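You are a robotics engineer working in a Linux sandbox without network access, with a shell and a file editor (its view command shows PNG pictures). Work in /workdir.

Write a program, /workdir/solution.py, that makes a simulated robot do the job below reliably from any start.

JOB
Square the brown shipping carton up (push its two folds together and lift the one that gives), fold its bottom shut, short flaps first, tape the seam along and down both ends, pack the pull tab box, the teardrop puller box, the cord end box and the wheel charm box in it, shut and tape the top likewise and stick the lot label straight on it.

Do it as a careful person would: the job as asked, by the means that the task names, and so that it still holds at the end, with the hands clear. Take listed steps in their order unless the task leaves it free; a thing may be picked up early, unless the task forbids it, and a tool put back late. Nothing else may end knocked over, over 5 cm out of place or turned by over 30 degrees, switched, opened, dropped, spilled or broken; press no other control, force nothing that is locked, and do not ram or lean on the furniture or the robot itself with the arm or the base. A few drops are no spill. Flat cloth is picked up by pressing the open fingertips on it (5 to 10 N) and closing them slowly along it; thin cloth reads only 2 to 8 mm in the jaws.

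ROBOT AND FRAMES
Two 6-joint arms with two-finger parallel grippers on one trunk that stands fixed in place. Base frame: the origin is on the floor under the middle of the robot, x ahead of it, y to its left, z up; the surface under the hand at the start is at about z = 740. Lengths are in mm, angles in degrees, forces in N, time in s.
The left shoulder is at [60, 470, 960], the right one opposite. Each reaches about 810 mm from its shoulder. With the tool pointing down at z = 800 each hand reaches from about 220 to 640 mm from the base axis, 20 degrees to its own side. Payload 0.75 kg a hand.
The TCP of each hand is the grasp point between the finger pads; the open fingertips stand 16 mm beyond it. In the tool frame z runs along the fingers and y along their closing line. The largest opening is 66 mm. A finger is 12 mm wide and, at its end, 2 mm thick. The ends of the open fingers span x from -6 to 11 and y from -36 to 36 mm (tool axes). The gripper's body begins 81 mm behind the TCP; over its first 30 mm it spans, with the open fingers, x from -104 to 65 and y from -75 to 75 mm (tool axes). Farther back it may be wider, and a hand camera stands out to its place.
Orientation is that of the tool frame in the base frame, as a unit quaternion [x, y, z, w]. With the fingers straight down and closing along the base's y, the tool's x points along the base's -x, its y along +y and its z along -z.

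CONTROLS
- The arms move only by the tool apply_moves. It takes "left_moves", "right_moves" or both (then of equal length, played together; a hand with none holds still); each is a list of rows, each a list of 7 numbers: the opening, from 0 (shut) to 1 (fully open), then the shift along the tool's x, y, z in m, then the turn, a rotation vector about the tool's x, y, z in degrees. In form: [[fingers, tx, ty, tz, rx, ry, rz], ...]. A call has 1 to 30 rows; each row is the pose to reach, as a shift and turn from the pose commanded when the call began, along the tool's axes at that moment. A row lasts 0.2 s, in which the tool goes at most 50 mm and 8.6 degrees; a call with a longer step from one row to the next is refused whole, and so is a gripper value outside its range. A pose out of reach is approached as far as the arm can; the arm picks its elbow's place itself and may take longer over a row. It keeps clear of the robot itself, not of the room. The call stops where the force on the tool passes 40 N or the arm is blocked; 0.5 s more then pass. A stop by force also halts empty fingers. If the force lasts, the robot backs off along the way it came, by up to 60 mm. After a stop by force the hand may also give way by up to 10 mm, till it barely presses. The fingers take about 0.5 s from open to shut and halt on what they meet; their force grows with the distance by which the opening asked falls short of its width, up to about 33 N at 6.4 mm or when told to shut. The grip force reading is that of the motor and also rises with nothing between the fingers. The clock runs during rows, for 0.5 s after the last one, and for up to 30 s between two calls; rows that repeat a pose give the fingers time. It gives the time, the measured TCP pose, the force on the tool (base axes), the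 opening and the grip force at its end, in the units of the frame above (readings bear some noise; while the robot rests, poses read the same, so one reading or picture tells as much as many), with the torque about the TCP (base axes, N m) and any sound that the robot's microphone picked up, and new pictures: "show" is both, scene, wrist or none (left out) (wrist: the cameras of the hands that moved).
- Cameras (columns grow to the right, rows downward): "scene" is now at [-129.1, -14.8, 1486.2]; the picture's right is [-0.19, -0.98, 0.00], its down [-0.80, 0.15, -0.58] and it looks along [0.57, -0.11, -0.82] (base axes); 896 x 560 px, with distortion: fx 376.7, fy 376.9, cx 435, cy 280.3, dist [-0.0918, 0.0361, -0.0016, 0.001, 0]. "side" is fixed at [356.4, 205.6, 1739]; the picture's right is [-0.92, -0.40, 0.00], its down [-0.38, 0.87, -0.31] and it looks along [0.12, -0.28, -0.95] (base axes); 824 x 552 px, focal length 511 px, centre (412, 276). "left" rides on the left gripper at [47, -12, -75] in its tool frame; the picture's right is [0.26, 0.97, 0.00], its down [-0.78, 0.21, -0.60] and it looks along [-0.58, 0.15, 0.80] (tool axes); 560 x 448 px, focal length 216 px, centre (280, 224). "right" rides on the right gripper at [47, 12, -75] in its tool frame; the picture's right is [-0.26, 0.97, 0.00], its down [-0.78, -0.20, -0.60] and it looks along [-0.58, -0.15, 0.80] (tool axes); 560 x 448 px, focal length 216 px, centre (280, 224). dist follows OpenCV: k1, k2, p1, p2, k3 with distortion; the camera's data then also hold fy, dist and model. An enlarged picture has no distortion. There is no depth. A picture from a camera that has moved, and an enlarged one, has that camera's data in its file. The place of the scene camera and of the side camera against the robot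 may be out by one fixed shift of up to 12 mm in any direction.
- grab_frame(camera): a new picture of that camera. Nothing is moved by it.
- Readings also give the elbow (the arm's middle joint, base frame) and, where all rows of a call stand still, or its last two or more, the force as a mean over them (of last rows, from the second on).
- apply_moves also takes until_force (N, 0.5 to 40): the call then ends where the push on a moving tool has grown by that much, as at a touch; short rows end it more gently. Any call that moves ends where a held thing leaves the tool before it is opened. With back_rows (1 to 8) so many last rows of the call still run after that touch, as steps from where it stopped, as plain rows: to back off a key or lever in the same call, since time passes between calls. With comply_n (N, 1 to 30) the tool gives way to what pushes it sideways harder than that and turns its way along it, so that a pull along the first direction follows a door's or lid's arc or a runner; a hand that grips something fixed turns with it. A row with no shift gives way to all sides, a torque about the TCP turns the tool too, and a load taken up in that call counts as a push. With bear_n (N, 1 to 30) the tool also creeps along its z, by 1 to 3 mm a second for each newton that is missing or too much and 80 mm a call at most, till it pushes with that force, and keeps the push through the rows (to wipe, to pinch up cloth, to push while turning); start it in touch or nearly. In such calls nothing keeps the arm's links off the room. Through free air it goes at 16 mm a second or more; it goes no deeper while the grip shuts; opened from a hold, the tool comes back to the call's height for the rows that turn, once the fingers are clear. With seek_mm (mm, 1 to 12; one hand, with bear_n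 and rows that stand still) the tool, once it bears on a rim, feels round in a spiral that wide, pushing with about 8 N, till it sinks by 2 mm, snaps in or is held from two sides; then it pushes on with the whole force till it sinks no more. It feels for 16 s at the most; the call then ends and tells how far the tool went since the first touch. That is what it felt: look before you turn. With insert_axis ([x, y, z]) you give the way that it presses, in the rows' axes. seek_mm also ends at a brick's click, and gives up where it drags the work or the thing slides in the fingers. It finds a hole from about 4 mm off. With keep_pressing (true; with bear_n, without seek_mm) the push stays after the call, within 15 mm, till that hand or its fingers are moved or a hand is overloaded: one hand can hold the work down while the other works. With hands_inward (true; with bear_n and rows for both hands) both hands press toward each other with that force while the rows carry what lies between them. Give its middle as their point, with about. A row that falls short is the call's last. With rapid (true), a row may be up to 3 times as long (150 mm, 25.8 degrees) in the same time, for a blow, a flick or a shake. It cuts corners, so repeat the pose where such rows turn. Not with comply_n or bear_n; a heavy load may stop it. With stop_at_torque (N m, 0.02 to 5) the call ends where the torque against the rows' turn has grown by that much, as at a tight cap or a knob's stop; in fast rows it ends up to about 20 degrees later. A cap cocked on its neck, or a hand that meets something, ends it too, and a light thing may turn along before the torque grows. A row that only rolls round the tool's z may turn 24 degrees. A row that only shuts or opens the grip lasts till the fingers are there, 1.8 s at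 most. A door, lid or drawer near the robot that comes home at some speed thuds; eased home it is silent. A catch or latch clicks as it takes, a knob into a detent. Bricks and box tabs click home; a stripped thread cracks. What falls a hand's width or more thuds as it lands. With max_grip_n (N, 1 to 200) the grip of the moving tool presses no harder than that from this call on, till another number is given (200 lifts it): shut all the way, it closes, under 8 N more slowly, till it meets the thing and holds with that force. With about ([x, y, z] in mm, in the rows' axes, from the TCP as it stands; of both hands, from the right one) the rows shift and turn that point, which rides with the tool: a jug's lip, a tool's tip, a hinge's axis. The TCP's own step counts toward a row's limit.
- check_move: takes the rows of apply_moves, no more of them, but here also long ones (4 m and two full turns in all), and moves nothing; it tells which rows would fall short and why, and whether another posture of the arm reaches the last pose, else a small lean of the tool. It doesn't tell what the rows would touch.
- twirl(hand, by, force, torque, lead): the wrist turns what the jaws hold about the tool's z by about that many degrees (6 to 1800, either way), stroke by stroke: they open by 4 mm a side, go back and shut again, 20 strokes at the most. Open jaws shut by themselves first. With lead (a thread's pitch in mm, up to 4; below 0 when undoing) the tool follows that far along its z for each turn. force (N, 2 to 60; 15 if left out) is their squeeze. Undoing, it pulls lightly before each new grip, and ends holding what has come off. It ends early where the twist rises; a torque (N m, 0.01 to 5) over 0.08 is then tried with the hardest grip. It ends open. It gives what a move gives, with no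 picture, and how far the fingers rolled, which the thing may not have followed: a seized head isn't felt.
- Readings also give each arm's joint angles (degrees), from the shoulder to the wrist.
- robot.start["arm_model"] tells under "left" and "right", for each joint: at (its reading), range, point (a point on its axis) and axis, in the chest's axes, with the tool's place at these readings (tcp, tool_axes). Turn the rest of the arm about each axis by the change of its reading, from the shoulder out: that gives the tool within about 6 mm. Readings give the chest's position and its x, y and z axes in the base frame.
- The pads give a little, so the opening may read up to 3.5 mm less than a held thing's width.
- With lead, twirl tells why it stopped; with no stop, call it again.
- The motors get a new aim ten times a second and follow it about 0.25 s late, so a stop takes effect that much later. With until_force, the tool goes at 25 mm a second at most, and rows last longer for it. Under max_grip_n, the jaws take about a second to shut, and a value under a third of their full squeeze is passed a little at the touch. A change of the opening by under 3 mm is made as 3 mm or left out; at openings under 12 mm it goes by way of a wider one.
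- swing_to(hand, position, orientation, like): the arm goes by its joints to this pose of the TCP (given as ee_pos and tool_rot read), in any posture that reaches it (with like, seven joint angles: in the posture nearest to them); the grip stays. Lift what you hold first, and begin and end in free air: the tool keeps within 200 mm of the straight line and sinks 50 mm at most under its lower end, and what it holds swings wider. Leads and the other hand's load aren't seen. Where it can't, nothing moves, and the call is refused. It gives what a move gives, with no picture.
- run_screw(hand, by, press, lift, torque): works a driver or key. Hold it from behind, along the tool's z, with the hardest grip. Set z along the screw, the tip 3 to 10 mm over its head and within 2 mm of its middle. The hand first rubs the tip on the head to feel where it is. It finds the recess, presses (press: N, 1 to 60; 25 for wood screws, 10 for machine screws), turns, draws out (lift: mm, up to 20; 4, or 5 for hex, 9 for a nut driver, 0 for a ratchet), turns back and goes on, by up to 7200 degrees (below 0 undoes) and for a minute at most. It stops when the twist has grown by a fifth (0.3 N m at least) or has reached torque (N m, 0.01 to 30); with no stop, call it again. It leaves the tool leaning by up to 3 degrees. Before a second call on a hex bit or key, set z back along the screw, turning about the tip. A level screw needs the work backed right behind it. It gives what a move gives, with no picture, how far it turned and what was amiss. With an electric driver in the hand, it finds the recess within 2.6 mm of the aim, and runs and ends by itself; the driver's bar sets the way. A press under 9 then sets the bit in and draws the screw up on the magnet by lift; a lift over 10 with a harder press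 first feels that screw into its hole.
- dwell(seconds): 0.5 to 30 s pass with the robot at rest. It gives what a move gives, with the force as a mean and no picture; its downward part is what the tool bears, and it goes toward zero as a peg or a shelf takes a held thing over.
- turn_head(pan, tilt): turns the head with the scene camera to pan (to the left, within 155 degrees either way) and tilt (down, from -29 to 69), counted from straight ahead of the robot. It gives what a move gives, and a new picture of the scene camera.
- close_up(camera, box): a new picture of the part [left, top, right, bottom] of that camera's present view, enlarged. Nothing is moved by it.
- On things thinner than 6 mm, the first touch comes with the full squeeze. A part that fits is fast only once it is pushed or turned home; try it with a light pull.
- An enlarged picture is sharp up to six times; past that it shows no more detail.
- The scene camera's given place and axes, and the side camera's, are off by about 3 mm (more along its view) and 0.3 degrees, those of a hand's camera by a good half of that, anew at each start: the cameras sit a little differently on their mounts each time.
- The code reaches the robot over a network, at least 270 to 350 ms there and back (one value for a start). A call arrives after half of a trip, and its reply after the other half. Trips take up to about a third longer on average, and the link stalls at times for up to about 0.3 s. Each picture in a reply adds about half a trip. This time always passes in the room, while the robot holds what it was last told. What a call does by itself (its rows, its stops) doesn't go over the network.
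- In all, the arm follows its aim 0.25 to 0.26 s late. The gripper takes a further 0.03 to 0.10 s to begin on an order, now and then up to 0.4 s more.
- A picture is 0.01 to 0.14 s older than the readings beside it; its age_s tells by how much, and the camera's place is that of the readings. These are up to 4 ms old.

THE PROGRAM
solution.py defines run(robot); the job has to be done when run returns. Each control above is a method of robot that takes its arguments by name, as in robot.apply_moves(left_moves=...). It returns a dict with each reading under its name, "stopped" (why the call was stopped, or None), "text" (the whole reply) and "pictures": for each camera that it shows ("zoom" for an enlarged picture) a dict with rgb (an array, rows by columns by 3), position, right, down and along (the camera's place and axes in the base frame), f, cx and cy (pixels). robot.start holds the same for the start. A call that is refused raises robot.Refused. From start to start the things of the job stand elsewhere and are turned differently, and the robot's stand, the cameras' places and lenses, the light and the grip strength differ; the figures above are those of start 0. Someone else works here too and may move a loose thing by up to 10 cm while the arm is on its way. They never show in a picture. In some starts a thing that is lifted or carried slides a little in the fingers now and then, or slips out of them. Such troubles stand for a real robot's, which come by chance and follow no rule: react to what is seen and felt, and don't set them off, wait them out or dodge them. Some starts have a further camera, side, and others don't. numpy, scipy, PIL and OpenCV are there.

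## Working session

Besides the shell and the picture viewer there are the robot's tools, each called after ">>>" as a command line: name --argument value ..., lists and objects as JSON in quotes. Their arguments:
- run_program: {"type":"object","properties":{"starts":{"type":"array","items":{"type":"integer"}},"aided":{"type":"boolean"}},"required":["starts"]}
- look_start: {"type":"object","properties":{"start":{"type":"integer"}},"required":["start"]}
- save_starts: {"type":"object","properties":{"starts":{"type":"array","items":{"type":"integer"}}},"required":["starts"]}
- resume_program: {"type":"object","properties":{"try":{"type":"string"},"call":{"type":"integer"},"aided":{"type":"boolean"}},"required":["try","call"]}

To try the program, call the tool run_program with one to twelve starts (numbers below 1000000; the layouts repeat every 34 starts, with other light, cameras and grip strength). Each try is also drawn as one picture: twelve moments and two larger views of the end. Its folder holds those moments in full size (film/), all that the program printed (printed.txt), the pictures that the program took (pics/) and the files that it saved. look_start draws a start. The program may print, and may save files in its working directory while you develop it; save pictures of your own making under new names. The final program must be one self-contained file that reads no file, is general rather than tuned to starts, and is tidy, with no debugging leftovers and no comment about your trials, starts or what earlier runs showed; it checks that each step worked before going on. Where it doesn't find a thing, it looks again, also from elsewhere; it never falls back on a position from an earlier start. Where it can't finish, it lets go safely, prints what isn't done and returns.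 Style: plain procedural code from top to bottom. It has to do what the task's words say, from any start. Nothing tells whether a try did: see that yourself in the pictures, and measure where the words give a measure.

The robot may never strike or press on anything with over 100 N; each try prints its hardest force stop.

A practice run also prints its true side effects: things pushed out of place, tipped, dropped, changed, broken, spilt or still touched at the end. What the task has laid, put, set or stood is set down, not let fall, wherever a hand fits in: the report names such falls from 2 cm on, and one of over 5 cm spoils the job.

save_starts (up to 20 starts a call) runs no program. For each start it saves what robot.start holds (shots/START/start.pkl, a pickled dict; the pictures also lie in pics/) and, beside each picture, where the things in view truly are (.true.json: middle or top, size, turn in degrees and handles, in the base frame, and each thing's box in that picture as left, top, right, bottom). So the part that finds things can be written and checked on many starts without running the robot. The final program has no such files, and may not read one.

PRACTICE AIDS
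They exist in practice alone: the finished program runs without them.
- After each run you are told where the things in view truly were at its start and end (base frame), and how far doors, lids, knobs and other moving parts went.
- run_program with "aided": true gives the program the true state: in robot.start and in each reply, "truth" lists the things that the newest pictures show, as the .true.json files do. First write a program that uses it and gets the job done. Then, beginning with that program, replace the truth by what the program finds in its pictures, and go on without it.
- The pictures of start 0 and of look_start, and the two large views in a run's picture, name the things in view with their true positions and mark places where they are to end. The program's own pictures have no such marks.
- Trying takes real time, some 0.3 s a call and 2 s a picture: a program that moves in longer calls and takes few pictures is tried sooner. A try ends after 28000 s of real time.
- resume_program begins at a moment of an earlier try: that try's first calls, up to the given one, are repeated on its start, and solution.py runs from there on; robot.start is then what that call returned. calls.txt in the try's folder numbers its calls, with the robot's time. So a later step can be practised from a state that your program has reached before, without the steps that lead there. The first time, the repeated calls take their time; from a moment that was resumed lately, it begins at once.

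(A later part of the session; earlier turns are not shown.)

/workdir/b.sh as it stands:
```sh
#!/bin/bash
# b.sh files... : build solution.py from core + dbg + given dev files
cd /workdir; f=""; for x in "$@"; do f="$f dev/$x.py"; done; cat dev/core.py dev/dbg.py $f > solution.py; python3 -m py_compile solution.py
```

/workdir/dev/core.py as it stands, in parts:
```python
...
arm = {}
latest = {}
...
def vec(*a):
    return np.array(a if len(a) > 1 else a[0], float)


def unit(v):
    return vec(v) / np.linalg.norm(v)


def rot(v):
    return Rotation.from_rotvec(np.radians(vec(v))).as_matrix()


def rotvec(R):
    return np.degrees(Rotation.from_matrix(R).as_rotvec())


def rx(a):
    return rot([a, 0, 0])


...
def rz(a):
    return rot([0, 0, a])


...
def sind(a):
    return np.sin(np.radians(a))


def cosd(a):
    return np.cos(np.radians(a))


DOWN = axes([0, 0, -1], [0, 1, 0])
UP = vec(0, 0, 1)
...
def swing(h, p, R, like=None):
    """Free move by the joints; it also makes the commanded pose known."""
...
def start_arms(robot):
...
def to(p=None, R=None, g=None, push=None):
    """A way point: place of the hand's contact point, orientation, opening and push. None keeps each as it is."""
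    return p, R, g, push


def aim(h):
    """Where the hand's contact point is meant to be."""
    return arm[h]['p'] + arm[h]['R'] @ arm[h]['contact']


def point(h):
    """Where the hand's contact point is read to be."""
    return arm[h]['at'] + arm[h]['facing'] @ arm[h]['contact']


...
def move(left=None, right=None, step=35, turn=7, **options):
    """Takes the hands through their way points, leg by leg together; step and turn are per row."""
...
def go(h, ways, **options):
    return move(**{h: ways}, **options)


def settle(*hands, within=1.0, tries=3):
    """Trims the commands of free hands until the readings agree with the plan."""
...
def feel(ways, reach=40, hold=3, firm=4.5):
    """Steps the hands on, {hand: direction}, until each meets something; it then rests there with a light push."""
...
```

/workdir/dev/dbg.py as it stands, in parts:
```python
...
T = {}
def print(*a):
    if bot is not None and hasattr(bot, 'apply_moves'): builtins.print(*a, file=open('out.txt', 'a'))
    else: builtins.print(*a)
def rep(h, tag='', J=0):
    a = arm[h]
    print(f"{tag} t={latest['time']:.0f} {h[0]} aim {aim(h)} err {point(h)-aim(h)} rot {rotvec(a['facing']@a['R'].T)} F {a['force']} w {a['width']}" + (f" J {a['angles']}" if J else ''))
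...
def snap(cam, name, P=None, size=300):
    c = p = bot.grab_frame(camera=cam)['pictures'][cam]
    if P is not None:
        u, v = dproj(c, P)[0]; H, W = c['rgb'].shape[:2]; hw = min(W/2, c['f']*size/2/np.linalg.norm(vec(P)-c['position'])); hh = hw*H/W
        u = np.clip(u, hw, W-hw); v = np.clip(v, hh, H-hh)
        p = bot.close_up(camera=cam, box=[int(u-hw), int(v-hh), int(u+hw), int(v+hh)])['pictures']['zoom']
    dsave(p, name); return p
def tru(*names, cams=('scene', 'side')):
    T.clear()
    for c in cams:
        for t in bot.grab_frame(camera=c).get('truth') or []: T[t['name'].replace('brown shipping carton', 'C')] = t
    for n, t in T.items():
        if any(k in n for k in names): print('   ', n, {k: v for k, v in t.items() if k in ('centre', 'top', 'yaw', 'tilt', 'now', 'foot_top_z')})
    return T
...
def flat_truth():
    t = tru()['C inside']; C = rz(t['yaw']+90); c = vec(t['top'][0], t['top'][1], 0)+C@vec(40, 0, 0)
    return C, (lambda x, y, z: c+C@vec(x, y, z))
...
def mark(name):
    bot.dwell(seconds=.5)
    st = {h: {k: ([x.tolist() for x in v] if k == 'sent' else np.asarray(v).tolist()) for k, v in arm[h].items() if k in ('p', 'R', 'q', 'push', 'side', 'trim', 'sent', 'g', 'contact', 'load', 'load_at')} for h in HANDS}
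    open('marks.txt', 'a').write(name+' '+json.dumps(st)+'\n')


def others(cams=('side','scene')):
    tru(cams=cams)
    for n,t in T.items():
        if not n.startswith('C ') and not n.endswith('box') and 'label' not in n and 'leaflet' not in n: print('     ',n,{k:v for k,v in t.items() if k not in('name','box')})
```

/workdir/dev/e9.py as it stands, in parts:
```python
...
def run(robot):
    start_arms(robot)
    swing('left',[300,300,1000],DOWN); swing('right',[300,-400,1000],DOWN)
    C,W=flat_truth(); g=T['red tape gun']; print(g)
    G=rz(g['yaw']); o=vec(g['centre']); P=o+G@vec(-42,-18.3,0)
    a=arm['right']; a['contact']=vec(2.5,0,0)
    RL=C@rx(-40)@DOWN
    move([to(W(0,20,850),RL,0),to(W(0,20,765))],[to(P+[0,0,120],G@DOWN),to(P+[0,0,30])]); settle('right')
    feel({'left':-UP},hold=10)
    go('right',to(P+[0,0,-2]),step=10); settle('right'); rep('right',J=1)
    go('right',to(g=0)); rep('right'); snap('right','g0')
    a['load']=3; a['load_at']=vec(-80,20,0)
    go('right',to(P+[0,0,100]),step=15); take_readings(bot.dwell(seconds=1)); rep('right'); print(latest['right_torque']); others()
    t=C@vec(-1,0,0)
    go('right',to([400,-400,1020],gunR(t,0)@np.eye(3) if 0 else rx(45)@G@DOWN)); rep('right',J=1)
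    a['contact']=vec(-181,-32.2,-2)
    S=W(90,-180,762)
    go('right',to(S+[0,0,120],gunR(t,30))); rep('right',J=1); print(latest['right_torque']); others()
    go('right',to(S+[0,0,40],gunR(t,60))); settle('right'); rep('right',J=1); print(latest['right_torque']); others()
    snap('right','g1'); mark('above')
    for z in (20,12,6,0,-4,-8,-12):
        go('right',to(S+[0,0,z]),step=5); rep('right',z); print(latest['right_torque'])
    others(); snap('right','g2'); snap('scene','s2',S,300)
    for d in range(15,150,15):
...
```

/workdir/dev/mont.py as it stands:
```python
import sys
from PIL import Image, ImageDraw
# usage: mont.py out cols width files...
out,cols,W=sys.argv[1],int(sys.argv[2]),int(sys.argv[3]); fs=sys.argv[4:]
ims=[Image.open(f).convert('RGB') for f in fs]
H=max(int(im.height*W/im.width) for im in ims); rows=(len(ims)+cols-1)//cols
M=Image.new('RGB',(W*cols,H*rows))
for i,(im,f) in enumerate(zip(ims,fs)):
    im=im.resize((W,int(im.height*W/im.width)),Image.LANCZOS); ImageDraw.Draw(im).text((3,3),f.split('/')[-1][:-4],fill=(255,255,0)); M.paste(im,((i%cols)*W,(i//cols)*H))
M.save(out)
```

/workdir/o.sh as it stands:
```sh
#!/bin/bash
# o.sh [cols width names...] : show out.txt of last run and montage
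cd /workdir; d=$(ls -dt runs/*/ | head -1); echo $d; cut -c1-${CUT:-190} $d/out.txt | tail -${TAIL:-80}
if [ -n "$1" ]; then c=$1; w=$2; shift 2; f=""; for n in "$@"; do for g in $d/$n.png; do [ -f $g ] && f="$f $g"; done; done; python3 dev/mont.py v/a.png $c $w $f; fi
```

```bash
cd /workdir
sed -i 's/go(.right.,to(P+\[0,0,-2\]),step=10)/go("right",to(P+[0,0,5]),step=10)/; s/go(.right.,to(g=0)); rep/go("right",[to(g=0),to(),to(),to()]); rep/; s/a\[.load.\]=3; a\[.load_at.\]=vec(-80,20,0)/a["load"]=3.6; a["load_at"]=vec(-70,25,0)/; s/vec(-181,-32.2,-2)/vec(-181,-32.2,5)/' dev/e9.py && sed -i 's/G=rz(g\[.yaw.\]); o/G=rz(g["yaw"]+3); o/; s/P=o+G@vec(-42,-18.3,0)/P=o+rz(g["yaw"])@vec(-42,-18.3,0)/' dev/e9.py && ./b.sh e9 && grep -n "P+\[0,0,5\]\|load\|181" dev/e9.py
```

```text
13:    go("right",to(P+[0,0,5]),step=10); settle('right'); rep('right',J=1)
15:    a["load"]=3.6; a["load_at"]=vec(-70,25,0)
19:    a['contact']=vec(-181,-32.2,5)
```

>>> run_program --starts '[29]' --aided true

```text
start 29: the program ran to its end; ended at 102 s after 101 calls; force stops 0; side effects: lot carton left is still touched; tape gun is still touched; picture: runs/026_start29/film.png
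truly, at the start (base frame, mm): pull tab box middle [355.0, 142.0, 757.0], turned -127.0 degrees; brown shipping carton inside top [474.0, -34.0, 818.0], turned -92.0 degrees; teardrop puller box middle [342.0, 263.0, 757.0], turned 54.0 degrees; cord end box middle [557.0, 146.0, 757.0], turned -133.0 degrees; wheel charm box middle [495.0, 263.0, 757.0], turned 129.0 degrees; lot label middle [654.0, 215.0, 815.0], turned -90.0 degrees; brown shipping carton left bottom flap middle [435.0, 2.0, 748.0], turned to 0.0 degrees (shut 90.0, open 0.0); brown shipping carton front bottom flap middle [430.0, -33.0, 742.0], turned to 0.0 degrees (shut 90.0, open 0.0); brown shipping carton back bottom flap middle [425.0, -182.0, 751.0], turned to 0.0 degrees (shut 90.0, open 0.0); brown shipping carton right bottom flap middle [428.0, -218.0, 744.0], turned to -0.0 degrees (shut 90.0, open 0.0); brown shipping carton left wall middle [515.0, 0.0, 748.0], turned to 2.0 degrees (shut 90.0, open 0.0); brown shipping carton back wall middle [509.0, -185.0, 751.0], turned to 178.0 degrees (shut 90.0, open 0.0); brown shipping carton left top flap middle [595.0, -3.0, 748.0], turned to 0.0 degrees (shut 90.0, open 0.0); label feeder middle [680.0, 215.0, 777.0], turned -90.0 degrees; brown shipping carton front top flap middle [597.0, -38.0, 742.0], turned to 0.0 degrees (shut 90.0, open 0.0)
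truly, at the end (base frame, mm): pull tab box middle [355.0, 142.0, 757.0], turned -127.0 degrees; brown shipping carton inside top [474.0, -33.0, 818.0], turned -92.0 degrees; teardrop puller box middle [342.0, 263.0, 757.0], turned 54.0 degrees; cord end box middle [557.0, 146.0, 757.0], turned -133.0 degrees; wheel charm box middle [495.0, 263.0, 757.0], turned 129.0 degrees; lot label middle [654.0, 215.0, 815.0], turned -90.0 degrees; brown shipping carton left wall middle [515.0, 1.0, 748.0], turned to 2.0 degrees (shut 90.0, open 0.0); red tape gun middle [612.0, -225.0, 917.0], turned 164.0 degrees; brown shipping carton left top flap middle [595.0, -2.0, 748.0], turned to 0.0 degrees (shut 90.0, open 0.0); brown shipping carton left bottom flap middle [435.0, 4.0, 748.0], turned to 0.0 degrees (shut 90.0, open 0.0); brown shipping carton front top flap middle [598.0, -37.0, 742.0], turned to 0.0 degrees (shut 90.0, open 0.0); brown shipping carton front bottom flap middle [430.0, -31.0, 742.0], turned to 0.1 degrees (shut 90.0, open 0.0); brown shipping carton back wall middle [508.0, -184.0, 751.0], turned to 178.0 degrees (shut 90.0, open 0.0); brown shipping carton back top flap middle [592.0, -187.0, 751.0], turned to 0.5 degrees (shut 90.0, open 0.0); brown shipping carton back bottom flap middle [425.0, -181.0, 751.0], turned to 0.0 degrees (shut 90.0, open 0.0); brown shipping carton right bottom flap middle [427.0, -216.0, 744.0], turned to -0.0 degrees (shut 90.0, open 0.0)
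truly, parts that move: brown shipping carton left bottom flap turns from 90 (shut) to 0 (open) degrees: 0 at the start, 0 to 0 on the way, 0 at the end; brown shipping carton front bottom flap turns from 90 (shut) to 0 (open) degrees: 0 at the start, 0 to 0.1 on the way, 0.1 at the end; brown shipping carton back bottom flap turns from 90 (shut) to 0 (open) degrees: 0 at the start, 0 to 0 on the way, 0 at the end; brown shipping carton right bottom flap turns from 90 (shut) to 0 (open) degrees: -0 at the start, -0 to -0 on the way, -0 at the end; brown shipping carton left wall turns from 90 (shut) to 0 (open) degrees: 2 at the start, 2 to 2 on the way, 2 at the end; brown shipping carton back wall turns from 90 (shut) to 0 (open) degrees: 178 at the start, 178 to 178 on the way, 178 at the end; brown shipping carton left top flap turns from 90 (shut) to 0 (open) degrees: 0 at the start, 0 to 0 on the way, 0 at the end; brown shipping carton front top flap turns from 90 (shut) to 0 (open) degrees: 0 at the start, 0 to 0 on the way, 0 at the end
```

```bash
cd /workdir && CUT=210 TAIL=130 ./o.sh 4 480 g1 g2 g345 g390 g3135 s2 s3 d3 s4 g590 g5120 g5150 s5 s6 | grep -v "^left_\|^right_\|^chest" | sed "s/'size': [^]]*], //"
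```

```text
runs/026_start29/
{'name': 'red tape gun', 'centre': [507.0, -491.0, 769.0], 'yaw': 7.0, 'tilt': 0, 'foot_top_z': [740.0, 798.0], 'handles': [[416.0, -519.0, 769.0]]}
   lag left 1.2 [514.9 -15.2 758.2] [-17.1  11.7   5.9]
   lag left 5.1 [516.3 -17.2 754.1] [-16.4  12.5   8.3]
   lag left 12.9 [518.4 -19.4 753.9] [-15.5  13.2  12.5]
 t=19 r aim [ 467.5 -514.3  774. ] err [-0.9  1.5  0.2] rot [0.1 0.1 0.2] F [11.9 -1.  -7.3] w 65.9 J [ -5.9  30.3 105.6   0.   44.3 -16.1]
 t=21 r aim [ 467.5 -514.3  774. ] err [-1.1  2.2  0.7] rot [ 0.1 -0.3  0.1] F [11.6 -1.7  0. ] w 22.0
 t=26 r aim [ 467.5 -514.3  869. ] err [ 2.2  4.1 -1.2] rot [ 0.5 -0.3 -0.6] F [  2.9  -0.2 -12. ] w 21.7
[-0.18, -0.09, -0.01]
      red tape gun {'centre': [512.0, -489.0, 861.0], 'yaw': 5.0, 'tilt': 6, 'foot_top_z': [816.0, 906.0], 'handles': [[421.0, -515.0, 867.0]]}
 t=28 r aim [ 400. -400. 1020.] err [4.3 4.8 4.5] rot [ 2.4 -0.4 -0.8] F [12.3 -1.4 -4.4] w 21.7 J [-11.8   1.6 107.5  46.5  84.7 -31.7]
 t=31 r aim [ 597.6 -218.4  882. ] err [5.6 3.4 8.5] rot [ 1.9 -0.1 -0.8] F [-9.9 -0.6 -0.8] w 21.7 J [  7.7  24.4 109.   98.6  83.7 -14.1]
[-0.35, 0.25, -0.13]
      red tape gun {'centre': [522.0, -226.0, 1014.0], 'yaw': 3.0, 'tilt': 98, 'foot_top_z': [878.0, 1149.0], 'handles': [[433.0, -228.0, 1046.0]]}
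 t=37 r aim [ 597.6 -218.4  802. ] err [ 0.1 -0.4 -3.1] rot [ 0.2  0.3 -0.3] F [ 18.    0.  -12.4] w 21.7 J [ 5.9 38.7 89.4 95.3 83.5 21.9]
[0.03, 0.25, 0.35]
      red tape gun {'centre': [585.0, -229.0, 956.0], 'yaw': 13.0, 'tilt': 99, 'foot_top_z': [789.0, 1123.0], 'handles': [[525.0, -237.0, 1029.0]]}
20 t=42 r aim [ 597.6 -218.4  782. ] err [-0.5 -0.3  1. ] rot [ 0.2  0.1 -0.2] F [-0.8  0.4  0.2] w 21.7
[-0.41, 0.23, -0.21]
12 t=43 r aim [ 597.6 -218.4  774. ] err [-2.1 -0.4  0.1] rot [ 0.1  0.5 -0.1] F [-7.7 -0.2  0.6] w 21.7
[-0.42, 0.24, -0.22]
6 t=44 r aim [ 597.6 -218.4  768. ] err [-1.5  0.5  0.5] rot [0.3 0.3 0.1] F [-10.3  -1.1  -0.3] w 21.7
[-0.14, 0.25, 0.15]
0 t=45 r aim [ 597.6 -218.4  762. ] err [-0.2  0.3  2.7] rot [ 0.4 -0.1 -0.1] F [-11.6  -1.4   1.3] w 21.7
[-0.01, 0.23, 0.27]
-4 t=46 r aim [ 597.6 -218.4  758. ] err [0.2 0.2 2.7] rot [ 0.4 -0.1 -0.1] F [-12.   -2.    1.2] w 21.7
[0.02, 0.24, 0.28]
-8 t=47 r aim [ 597.6 -218.4  754. ] err [0.7 0.4 3.2] rot [ 0.4 -0.2 -0.2] F [-11.8  -2.5   1.7] w 21.7
[-0.12, 0.18, 0.18]
-12 t=48 r aim [ 597.6 -218.4  750. ] err [5.2 0.5 6.9] rot [ 0.5 -1.1 -0.5] F [-12.2  -1.3   2.8] w 21.7
[-0.29, 0.11, -0.04]
      red tape gun {'centre': [587.0, -229.0, 912.0], 'yaw': 12.0, 'tilt': 99, 'foot_top_z': [746.0, 1079.0], 'handles': [[525.0, -237.0, 984.0]]}
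15 t=52 r aim [ 582.6 -217.9  750. ] err [6.3 2.  7.5] rot [ 0.9 -1.6 -0.6] F [ 13.2   1.2 -10.6] w 21.7
[-0.31, 0.02, -0.11]
30 t=54 r aim [ 567.7 -217.4  750. ] err [8.4 2.3 8.3] rot [ 1.  -2.1 -0.6] F [12.   1.5 -9.8] w 21.7
[-0.32, -0.05, -0.12]
45 t=55 r aim [ 552.7 -216.9  750. ] err [9.4 1.4 8.8] rot [ 1.  -2.1 -0.6] F [ 11.8   1.2 -10.2] w 21.7
[-0.32, -0.03, -0.1]
      red tape gun {'centre': [545.0, -227.0, 912.0], 'yaw': 11.0, 'tilt': 99, 'foot_top_z': [746.0, 1078.0], 'handles': [[481.0, -235.0, 983.0]]}
60 t=58 r aim [ 537.7 -216.3  750. ] err [8.9 3.4 9.4] rot [ 1.1 -2.1 -0.4] F [11.9  1.3 -9.8] w 21.7
[-0.24, -0.06, -0.01]
75 t=60 r aim [ 522.7 -215.8  750. ] err [10.   3.7 10.1] rot [ 1.2 -2.2 -0.5] F [10.4  1.5 -9.2] w 21.7
[-0.34, -0.05, -0.13]
90 t=61 r aim [ 507.7 -215.3  750. ] err [11.7  3.5 10.4] rot [ 1.1 -2.5 -0.5] F [10.6  1.2 -8.9] w 21.7
[-0.34, -0.07, -0.11]
      red tape gun {'centre': [501.0, -224.0, 912.0], 'yaw': 10.0, 'tilt': 99, 'foot_top_z': [746.0, 1078.0], 'handles': [[437.0, -230.0, 982.0]]}
105 t=64 r aim [ 492.7 -214.8  750. ] err [12.5  3.  11. ] rot [ 1.2 -2.8 -0.5] F [ 8.7  1.8 -8.3] w 21.7
[-0.35, -0.08, -0.2]
120 t=65 r aim [ 477.7 -214.2  750. ] err [11.1  3.1 11.6] rot [ 1.2 -2.8 -0.3] F [ 9.6  1.9 -7.8] w 21.7
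[-0.3, -0.13, -0.05]
135 t=66 r aim [ 462.7 -213.7  750. ] err [12.2  2.5 12. ] rot [ 1.3 -3.  -0.6] F [ 8.6  1.1 -7.6] w 21.7
[-0.21, -0.17, -0.01]
      red tape gun {'centre': [456.0, -222.0, 912.0], 'yaw': 10.0, 'tilt': 99, 'foot_top_z': [746.0, 1078.0], 'handles': [[392.0, -228.0, 982.0]]}
 t=74 r aim [ 447.7 -213.2  792. ] err [1.2 1.8 1.3] rot [ 0.8  0.3 -0.7] F [  9.6   1.  -14. ] w 21.7
      C {'centre': [514.0, -34.0, 742.0], 'yaw': -92.0, 'tilt': 0, 'foot_top_z': [740.0, 743.0]}
      red tape gun {'centre': [439.0, -221.0, 946.0], 'yaw': 10.0, 'tilt': 98, 'foot_top_z': [779.0, 1113.0], 'handles': [[379.0, -227.0, 1019.0]]}
70 t=78 r aim [ 447.7 -213.2  792. ] err [4.1 4.1 4.5] rot [ 1.  -0.2 -1. ] F [-8.5 -1.3  0.3] w 21.7
[0.29, 0.11, 0.11] None
80 t=79 r aim [ 447.7 -213.2  792. ] err [5.8 3.5 5. ] rot [ 1.  -0.3 -1. ] F [-9.8 -1.6  0.3] w 21.7
[-0.07, 0.12, -0.06] None
90 t=81 r aim [ 447.7 -213.2  792. ] err [4.6 6.1 6.2] rot [ 1.5 -0.1 -1. ] F [-10.5   0.2   0.1] w 21.7
[-0.2, 0.09, -0.36] None
      red tape gun {'centre': [517.0, -222.0, 948.0], 'yaw': 91.0, 'tilt': 101, 'foot_top_z': [791.0, 1106.0], 'handles': [[500.0, -237.0, 1041.0]]}
100 t=84 r aim [ 447.7 -213.2  792. ] err [3.  7.2 8.8] rot [ 2.  0. -1.] F [-11.6  -1.    1.1] w 21.7
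[-0.15, 0.02, -0.3] None
110 t=85 r aim [ 447.7 -213.2  792. ] err [4.7 6.4 7.6] rot [ 2.  -0.2 -1. ] F [-11.5  -0.8   0.4] w 21.7
[-0.17, 0.02, -0.31] None
120 t=87 r aim [ 447.7 -213.2  792. ] err [3.7 8.  9.1] rot [ 2.4 -0.1 -1.2] F [-13.6  -0.9   0.6] w 21.7
[-0.24, -0.06, -0.33] None
      red tape gun {'centre': [579.0, -224.0, 910.0], 'yaw': 152.0, 'tilt': 101, 'foot_top_z': [744.0, 1075.0], 'handles': [[610.0, -247.0, 996.0]]}
130 t=90 r aim [ 447.7 -213.2  802. ] err [2.7 7.9 9.6] rot [ 2.5 -0.5 -0.8] F [-15.1  -2.2   1.1] w 21.7
[0.03, -0.09, -0.1] None
140 t=91 r aim [ 447.7 -213.2  812. ] err [4.5 5.4 9.9] rot [ 2.6 -0.2 -0.9] F [-16.8  -0.1   1.3] w 21.7
[-0.17, -0.14, -0.36] None
150 t=93 r aim [ 447.7 -213.2  822. ] err [4.4 5.1 9.8] rot [ 2.8 -0.4 -0.8] F [-18.5  -1.6   1.8] w 21.7
[-0.08, -0.22, 0.0] None
      red tape gun {'centre': [611.0, -225.0, 874.0], 'yaw': 162.0, 'tilt': 99, 'foot_top_z': [744.0, 1004.0], 'handles': [[681.0, -251.0, 932.0]]}
160 t=96 r aim [ 447.7 -213.2  832. ] err [ 2.8  4.6 10.1] rot [ 2.8 -0.7 -0.9] F [-20.1  -1.6   3.1] w 21.7
[-0.14, -0.27, -0.05] None
 t=100 r aim [ 447.7 -213.2  892. ] err [3.8 4.5 8.7] rot [ 2.7  0.2 -0.9] F [ 20.4   1.4 -12.5] w 21.7
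      red tape gun {'centre': [612.0, -225.0, 917.0], 'yaw': 164.0, 'tilt': 98, 'foot_top_z': [808.0, 1025.0], 'handles': [[692.0, -250.0, 960.0]]}
time: 100.5
right joints allow a turn about the tool's z of: [30.0, -310.0]
head pan, tilt: [17.1, 46.0]
```

View /workdir/v/a.png

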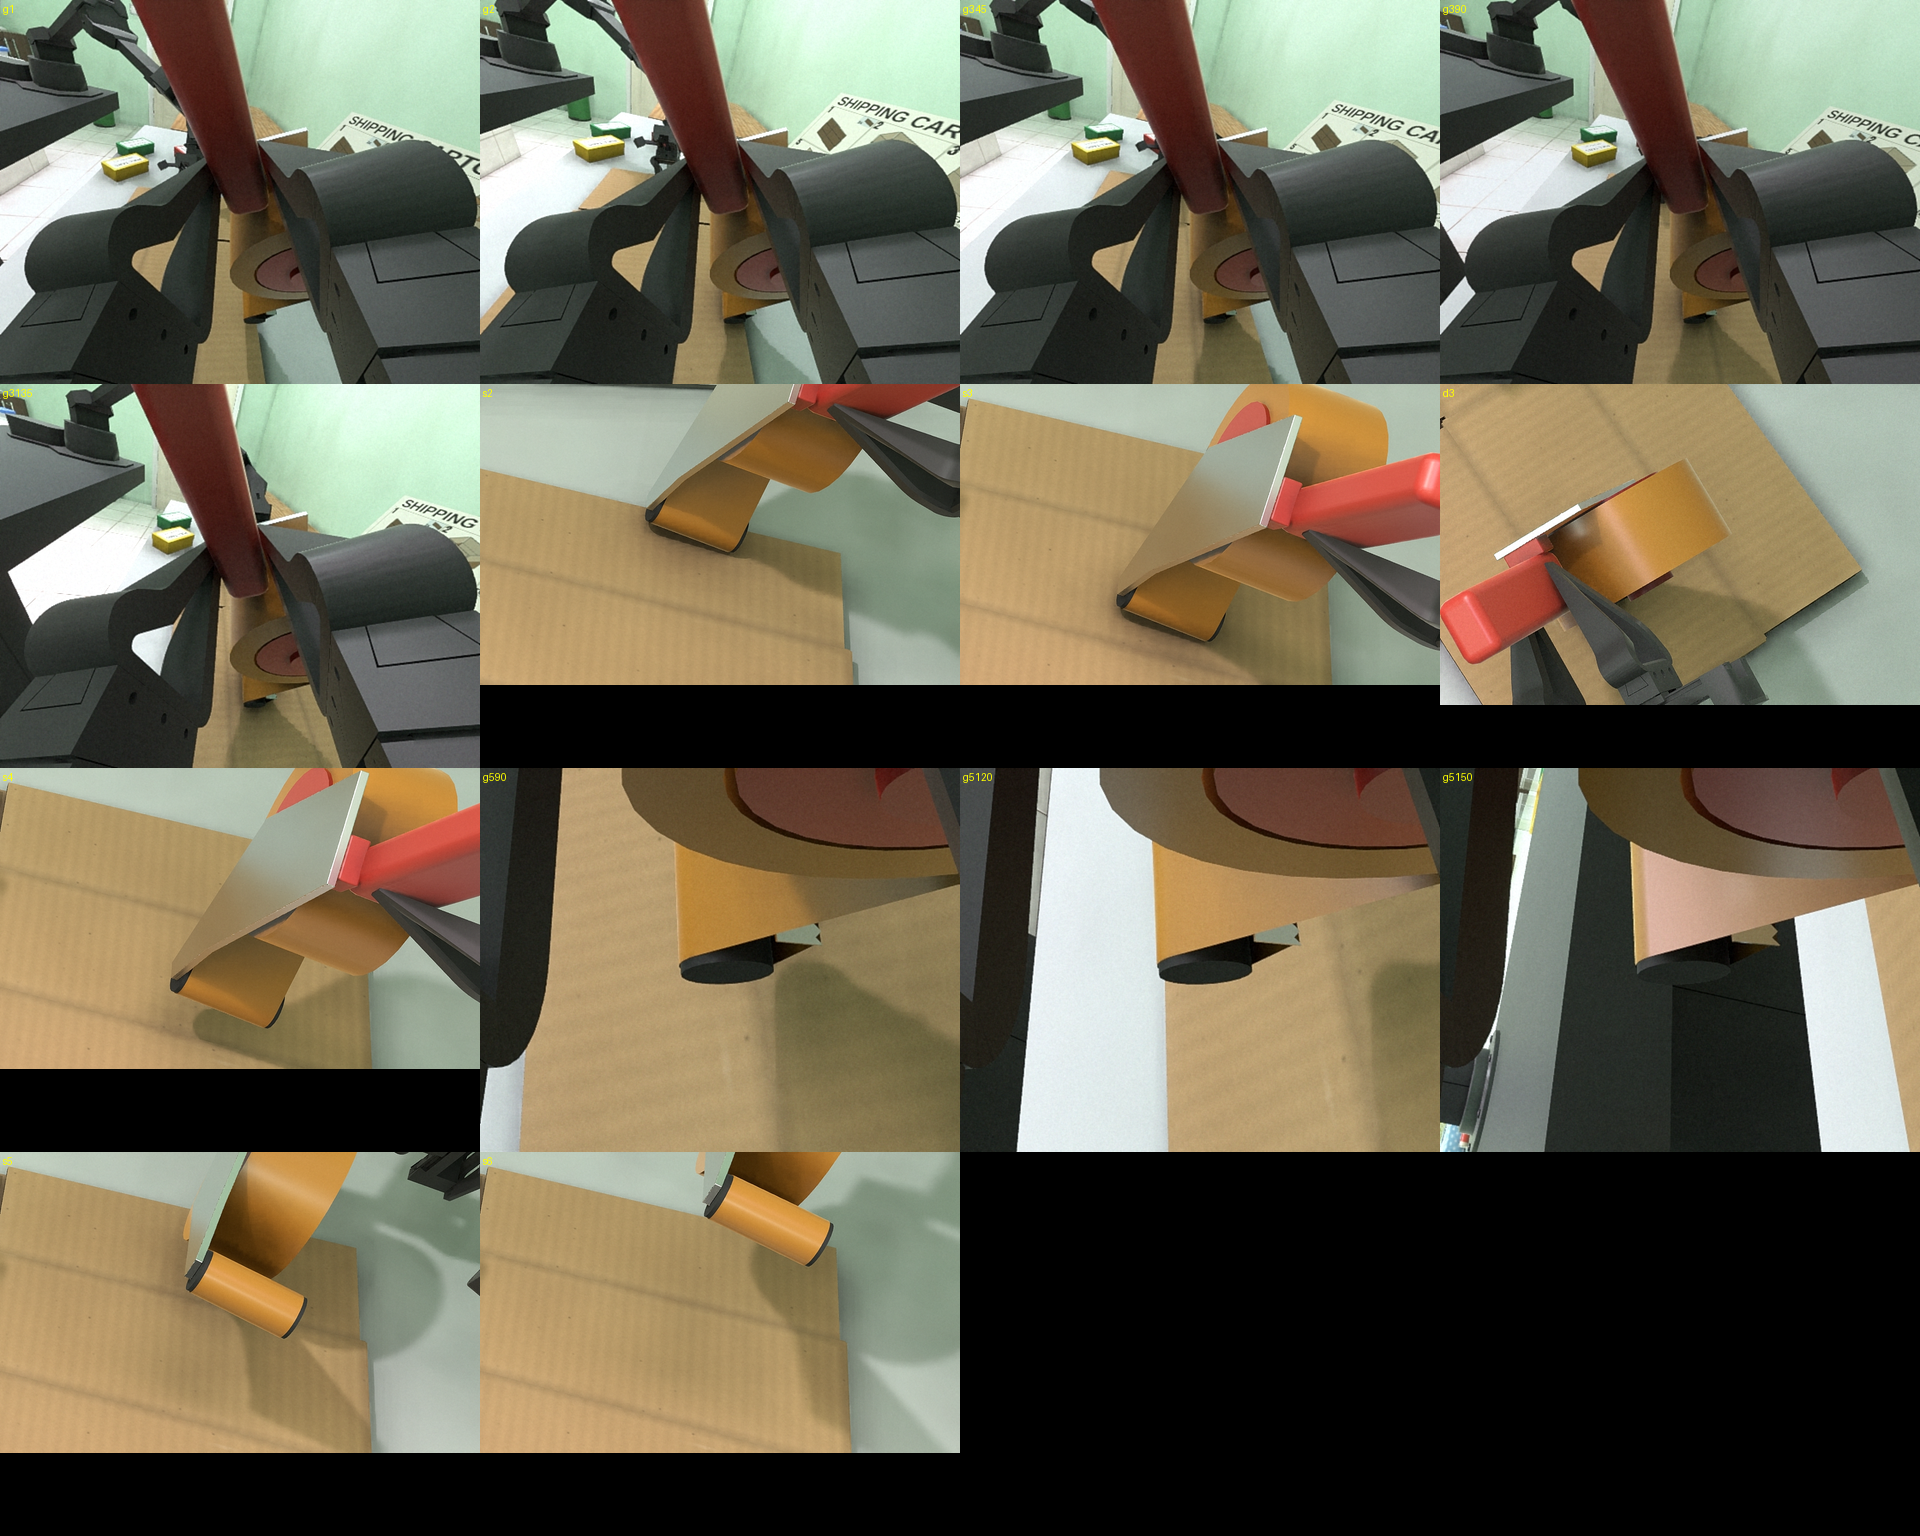

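```bash
cd /workdir && cat >> dev/dbg.py <<'E'
def gun_true(zguess):
    """true gun pose (origin, axes) from truth"""
    g=tru()['red tape gun']; c=vec(g['centre']); d=unit(vec(g['handles'][0])-c)
    u=unit(UP-d*(UP@d)); v=np.cross(d,u); al=np.clip(cosd(g['tilt'])/u[2],-1,1)
    z=max((al*u+s*np.sqrt(1-al*al)*v for s in(1,-1)),key=lambda z:z@zguess)
    a=np.degrees(np.arctan2(-17.5,-93.7)); x=rot(-a*z)@d
    return c,np.column_stack([x,np.cross(z,x),z])
ROLLER=vec(141.5,-50.5,0)
def gun_calib():
    a=arm['right']; c,G=gun_true(-a['facing'][:,2])
    a['contact']=a['facing'].T@(c+G@ROLLER-a['at']); Q=(G@DOWN).T@a['facing']
    print('  gun roller in hand',a['contact'],'rot',rotvec(Q),'true roller',c+G@ROLLER); return Q
E
cat > dev/e9.py <<'E'
def gunR(t,a):
    x=t*cosd(a)+UP*sind(a); y=-t*sind(a)+UP*cosd(a)
    return np.column_stack([x,y,np.cross(x,y)])
def run(robot):
    start_arms(robot)
    swing('left',[300,300,1000],DOWN); swing('right',[300,-400,1000],DOWN)
    C,W=flat_truth(); g=T['red tape gun']
    G=rz(g['yaw']+3); o=vec(g['centre']); P=o+rz(g['yaw'])@vec(-42,-18.3,0)
    a=arm['right']; a['contact']=vec(2.5,0,0)
    RL=C@rx(-40)@DOWN
    move([to(W(0,20,850),RL,0),to(W(0,20,765))],[to(P+[0,0,120],G@DOWN),to(P+[0,0,30])])
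    feel({'left':-UP},hold=15)
    go('right',to(P+[0,0,5]),step=10)
    go('right',[to(g=0),to(),to(),to()])
    a['load']=3.6; a['load_at']=vec(-70,25,0)
    go('right',to(P+[0,0,100]),step=15); gun_calib(); a['contact']=vec(2.5,0,0)
    t=C@vec(-1,0,0)
    go('right',to([400,-400,1020],rx(45)@G@DOWN))
    a['contact']=vec(-181,-32.2,5)
    S=W(100,-150,762); an=75
    go('right',to(S+[0,0,120],gunR(t,30)))
    go('right',to(S+[0,0,40],gunR(t,an))); Q=gun_calib()
    go('right',to(S+[0,0,20],gunR(t,an)@Q)); settle('right');  Q=gun_calib()
    go('right',to(S+[0,0,0],gunR(t,an)@Q),step=5); rep('right'); gun_calib()
    mark('above')
    d=0
    for F in (3,6,10,15):
        go('right',[to(push=-F*UP),to(),to()]); rep('right',F); print(latest['right_torque'],latest.get('sound')); c,G=gun_true(-a['facing'][:,2]); print('   true',c+G@ROLLER,G[:,2])
        d+=35
        go('right',to(S+t*d),step=5); rep('right',d); print(latest['right_torque'],latest.get('sound')); c,G=gun_true(-a['facing'][:,2]); print('   true',c+G@ROLLER,G[:,2])
        snap('scene',f's{F}',S+t*d,250)
    others()
    mark('pulled')
    go('right',to(S+t*(d+10)+[0,0,30],push=[0,0,0]),step=5); rep('right'); others(); snap('scene','s4',S+t*d,300); snap('right','g4',point('right'),150)
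    for an in range(80,161,10):
        go('right',to(S+t*(d+10)+[0,0,30+max(0,an-115)],gunR(t,an)@Q),turn=4); rep('right',an); print(latest['right_torque'],latest.get('sound'))
        if an%30==0: snap('right',f'g5{an}',point('right'),150)
    snap('scene','s5',S+t*90,300)
    go('right',to(aim('right')+[0,0,60]),step=5); rep('right'); others(); snap('scene','s7',S+t*90,300)
E
./b.sh e9
```

```text
(no output)
```

>>> run_program --starts '[29]' --aided true

```text
start 29: the program ran to its end; ended at 92 s after 93 calls; force stops 0; side effects: lot carton left is still touched; tape gun is still touched; picture: runs/027_start29/film.png
truly, at the start (base frame, mm): pull tab box middle [355.0, 142.0, 757.0], turned -127.0 degrees; brown shipping carton inside top [474.0, -34.0, 818.0], turned -92.0 degrees; teardrop puller box middle [342.0, 263.0, 757.0], turned 54.0 degrees; cord end box middle [557.0, 146.0, 757.0], turned -133.0 degrees; wheel charm box middle [495.0, 263.0, 757.0], turned 129.0 degrees; lot label middle [654.0, 215.0, 815.0], turned -90.0 degrees; brown shipping carton left bottom flap middle [435.0, 2.0, 748.0], turned to 0.0 degrees (shut 90.0, open 0.0); brown shipping carton front bottom flap middle [430.0, -33.0, 742.0], turned to 0.0 degrees (shut 90.0, open 0.0); brown shipping carton back bottom flap middle [425.0, -182.0, 751.0], turned to 0.0 degrees (shut 90.0, open 0.0); brown shipping carton right bottom flap middle [428.0, -218.0, 744.0], turned to -0.0 degrees (shut 90.0, open 0.0); brown shipping carton left wall middle [515.0, 0.0, 748.0], turned to 2.0 degrees (shut 90.0, open 0.0); brown shipping carton back wall middle [509.0, -185.0, 751.0], turned to 178.0 degrees (shut 90.0, open 0.0); brown shipping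 carton left top flap middle [595.0, -3.0, 748.0], turned to 0.0 degrees (shut 90.0, open 0.0); label feeder middle [680.0, 215.0, 777.0], turned -90.0 degrees; brown shipping carton front top flap middle [597.0, -38.0, 742.0], turned to 0.0 degrees (shut 90.0, open 0.0)
truly, at the end (base frame, mm): brown shipping carton middle [515.0, -35.0, 742.0], turned -92.0 degrees; pull tab box middle [355.0, 142.0, 757.0], turned -127.0 degrees; brown shipping carton inside top [475.0, -33.0, 818.0], turned -92.0 degrees; teardrop puller box middle [342.0, 263.0, 757.0], turned 54.0 degrees; cord end box middle [557.0, 146.0, 757.0], turned -133.0 degrees; wheel charm box middle [495.0, 263.0, 757.0], turned 129.0 degrees; lot label middle [654.0, 215.0, 815.0], turned -90.0 degrees; brown shipping carton left wall middle [516.0, 0.0, 748.0], turned to 2.0 degrees (shut 90.0, open 0.0); red tape gun middle [582.0, -191.0, 943.0], turned -176.0 degrees; brown shipping carton left top flap middle [596.0, -3.0, 748.0], turned to 0.0 degrees (shut 90.0, open 0.0); brown shipping carton left bottom flap middle [436.0, 3.0, 748.0], turned to 0.0 degrees (shut 90.0, open 0.0); brown shipping carton front top flap middle [598.0, -38.0, 742.0], turned to 0.1 degrees (shut 90.0, open 0.0); brown shipping carton front bottom flap middle [431.0, -31.0, 742.0], turned to 0.1 degrees (shut 90.0, open 0.0); brown shipping carton back wall middle [509.0, -184.0, 751.0], turned to 178.0 degrees (shut 90.0, open 0.0); brown shipping carton back bottom flap middle [425.0, -181.0, 751.0], turned to 0.0 degrees (shut 90.0, open 0.0); brown shipping carton back top flap middle [593.0, -188.0, 751.0], turned to 0.4 degrees (shut 90.0, open 0.0)
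truly, parts that move: brown shipping carton left bottom flap turns from 90 (shut) to 0 (open) degrees: 0 at the start, 0 to 0 on the way, 0 at the end; brown shipping carton front bottom flap turns from 90 (shut) to 0 (open) degrees: 0 at the start, 0 to 0.1 on the way, 0.1 at the end; brown shipping carton back bottom flap turns from 90 (shut) to 0 (open) degrees: 0 at the start, 0 to 0 on the way, 0 at the end; brown shipping carton right bottom flap turns from 90 (shut) to 0 (open) degrees: -0 at the start, -0 to -0 on the way, -0 at the end; brown shipping carton left wall turns from 90 (shut) to 0 (open) degrees: 2 at the start, 2 to 2 on the way, 2 at the end; brown shipping carton back wall turns from 90 (shut) to 0 (open) degrees: 178 at the start, 178 to 178 on the way, 178 at the end; brown shipping carton left top flap turns from 90 (shut) to 0 (open) degrees: 0 at the start, 0 to 0 on the way, 0 at the end; brown shipping carton front top flap turns from 90 (shut) to 0 (open) degrees: 0 at the start, 0 to 0.1 on the way, 0.1 at the end
```

```bash
cd /workdir && CUT=210 TAIL=130 ./o.sh 4 480 s3 s6 s10 s15 s4 g4 g590 g5120 g5150 s5 s7 | sed "s/'size': [^]]*], //"
```

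```text
runs/027_start29/
   lag left 1.4 [514.8 -15.4 758.4] [-16.4  11.8   5.3]
   lag left 5.3 [515.5 -16.1 754.3] [-16.6  12.9   6.3]
   lag left 12.9 [518.1 -19.2 753.9] [-14.9  12.5  12.5]
  gun roller in hand [-180.7  -48.1   22.6] rot [ 3.3 -5.3 -4.6] true roller [ 657.8 -531.1  845.8]
  gun roller in hand [-167.6  -22.8   35.4] rot [  4.5 -13.9  -2.4] true roller [ 619.2 -151.2  831.5]
  gun roller in hand [-171.7  -25.4   36.9] rot [  4.9 -14.1  -2.6] true roller [ 608.7 -189.4  778.3]
 t=35 r aim [ 608.7 -188.8  762. ] err [ 1.9 -1.3  3.1] rot [-0.3 -0.5 -0.3] F [-16.1  -3.2  -0.5] w 21.7
  gun roller in hand [-172.6  -25.1   37.7] rot [  5.4 -14.2  -2.7] true roller [ 611.1 -189.5  764.2]
3 t=38 r aim [ 609.2 -188.2  761.1] err [ 2.8 -2.   2.7] rot [-1.2 -1.1  0.5] F [-1.6 -0.8  5.1] w 21.7
[0.33, 0.25, 0.2] None
   true [ 612.1 -190.3  764. ] [-0. -1.  0.]
35 t=41 r aim [ 573.7 -187.6  762. ] err [ 5.8 -6.   3. ] rot [-1.  -1.6  0.6] F [17.3  1.1 -4.5] w 21.7
[0.13, 0.04, 0.33] None
   true [ 579.2 -194.1  764. ] [-0.1 -1.   0. ]
6 t=45 r aim [ 573.7 -187.6  762. ] err [ 4.2 -6.9  3.4] rot [-2.2 -2.4  1.2] F [12.5  2.5  1.3] w 21.7
[0.48, -0.03, 0.3] None
   true [ 580.4 -194.1  764.9] [-0. -1.  0.]
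70 t=48 r aim [ 538.7 -186.4  762. ] err [ 9.  -9.7  4.6] rot [-2.  -3.   1.2] F [11.8  0.7  2.2] w 21.7
[0.26, -0.2, 0.38] None
   true [ 550.8 -196.1  764.9] [-0. -1.  0.]
10 t=52 r aim [ 538.7 -186.4  762. ] err [  6.8 -11.5   5.2] rot [-3.6 -4.2  2.7] F [ 6.9  2.  10.5] w 21.7
[0.58, -0.33, 0.22] None
   true [ 549.2 -195.9  765. ] [ 0.  -1.   0.1]
105 t=54 r aim [ 503.7 -185.1  762. ] err [ 14.6 -15.1   2.8] rot [-3.7 -5.7  2.7] F [9.9 2.2 9.6] w 22.4
[0.09, -0.74, 0.08] None
   true [ 538.3 -198.1  765. ] [-0.  -1.   0.1]
15 t=58 r aim [ 503.7 -185.1  762. ] err [  6.7 -12.9  -0.4] rot [-5.6 -6.5  5.5] F [ 0.1  0.5 18.2] w 23.4
[0.58, -0.65, 0.32] None
   true [ 537.4 -198.4  765. ] [ 0.1 -1.   0.1]
140 t=61 r aim [ 468.8 -183.9  762. ] err [  9.5 -24.  -10.9] rot [-6.4 -6.3  5.2] F [10.2  2.2  6.4] w 25.8
[0.24, -0.92, 0.41] None
   true [ 528.2 -215.2  766. ] [ 0.  -1.   0.2]
      C {'centre': [515.0, -35.0, 742.0], 'yaw': -92.0, 'tilt': 0, 'foot_top_z': [740.0, 743.0]}
      red tape gun {'centre': [483.0, -190.0, 907.0], 'yaw': -11.0, 'tilt': 79, 'foot_top_z': [745.0, 1070.0], 'handles': [[412.0, -181.0, 970.0]]}
 t=68 r aim [ 458.8 -183.6  792. ] err [-0.1 -0.3 -1.9] rot [ 0.3  0.5 -0.9] F [ 12.6   3.4 -10.4] w 21.7
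      C {'centre': [515.0, -35.0, 742.0], 'yaw': -92.0, 'tilt': 0, 'foot_top_z': [740.0, 743.0]}
      red tape gun {'centre': [473.0, -190.0, 943.0], 'yaw': -39.0, 'tilt': 80, 'foot_top_z': [776.0, 1110.0], 'handles': [[434.0, -172.0, 1028.0]]}
80 t=72 r aim [ 458.8 -183.6  792. ] err [1.7 4.3 5.3] rot [ 1.2 -0.  -0.8] F [-10.8  -1.8  -1.1] w 21.7
[-0.11, 0.09, -0.38] None
90 t=74 r aim [ 458.8 -183.6  792. ] err [2.5 5.8 6.2] rot [ 1.4 -0.  -0.9] F [-11.7  -0.9  -2. ] w 21.7
[-0.11, 0.01, -0.33] None
100 t=76 r aim [ 458.8 -183.6  792. ] err [2.7 6.8 7.6] rot [ 1.9  0.4 -0.7] F [-13.3  -1.1  -1.6] w 21.7
[-0.05, 0.0, -0.31] None
110 t=78 r aim [ 458.8 -183.6  792. ] err [2.9 9.8 9.7] rot [ 2.1  0.1 -0.6] F [-14.9  -2.4  -1.4] w 21.7
[-0.03, -0.1, -0.34] None
120 t=79 r aim [ 458.8 -183.6  797. ] err [ 3.7 10.2 10.1] rot [ 2.3 -0.  -0.7] F [-17.3  -2.4  -0.7] w 21.7
[-0.31, -0.18, -0.27] None
130 t=81 r aim [ 458.8 -183.6  807. ] err [ 3.8 11.  12.2] rot [ 2.8 -0.  -0.7] F [-20.4  -2.9  -1.2] w 21.7
[-0.26, -0.21, -0.26] None
140 t=83 r aim [ 458.8 -183.6  817. ] err [ 2.2  9.1 12.3] rot [ 3.  -0.2 -0.4] F [-24.1  -3.4   0.8] w 21.7
[-0.26, -0.2, -0.29] None
150 t=84 r aim [ 458.8 -183.6  827. ] err [0.5 9.1 3.8] rot [ 2.7 -9.4 -0.8] F [-23.3  -2.7   1.3] w 21.7
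[-0.3, -0.23, -0.29] None
160 t=86 r aim [ 458.8 -183.6  837. ] err [-1.4  8.7 -5.5] rot [  2.4 -18.5  -0.8] F [-21.2  -2.9   1.7] w 21.7
[-0.31, -0.23, -0.33] None
 t=90 r aim [ 458.8 -183.6  897. ] err [-18.8   6.6 -24.9] rot [  2.1 -17.4  -1.1] F [ 27.9   4.3 -10.6] w 21.7
      C {'centre': [515.0, -35.0, 742.0], 'yaw': -92.0, 'tilt': 0, 'foot_top_z': [740.0, 743.0]}
      red tape gun {'centre': [582.0, -191.0, 942.0], 'yaw': -176.0, 'tilt': 93, 'foot_top_z': [796.0, 1088.0], 'handles': [[644.0, -188.0, 1014.0]]}
```

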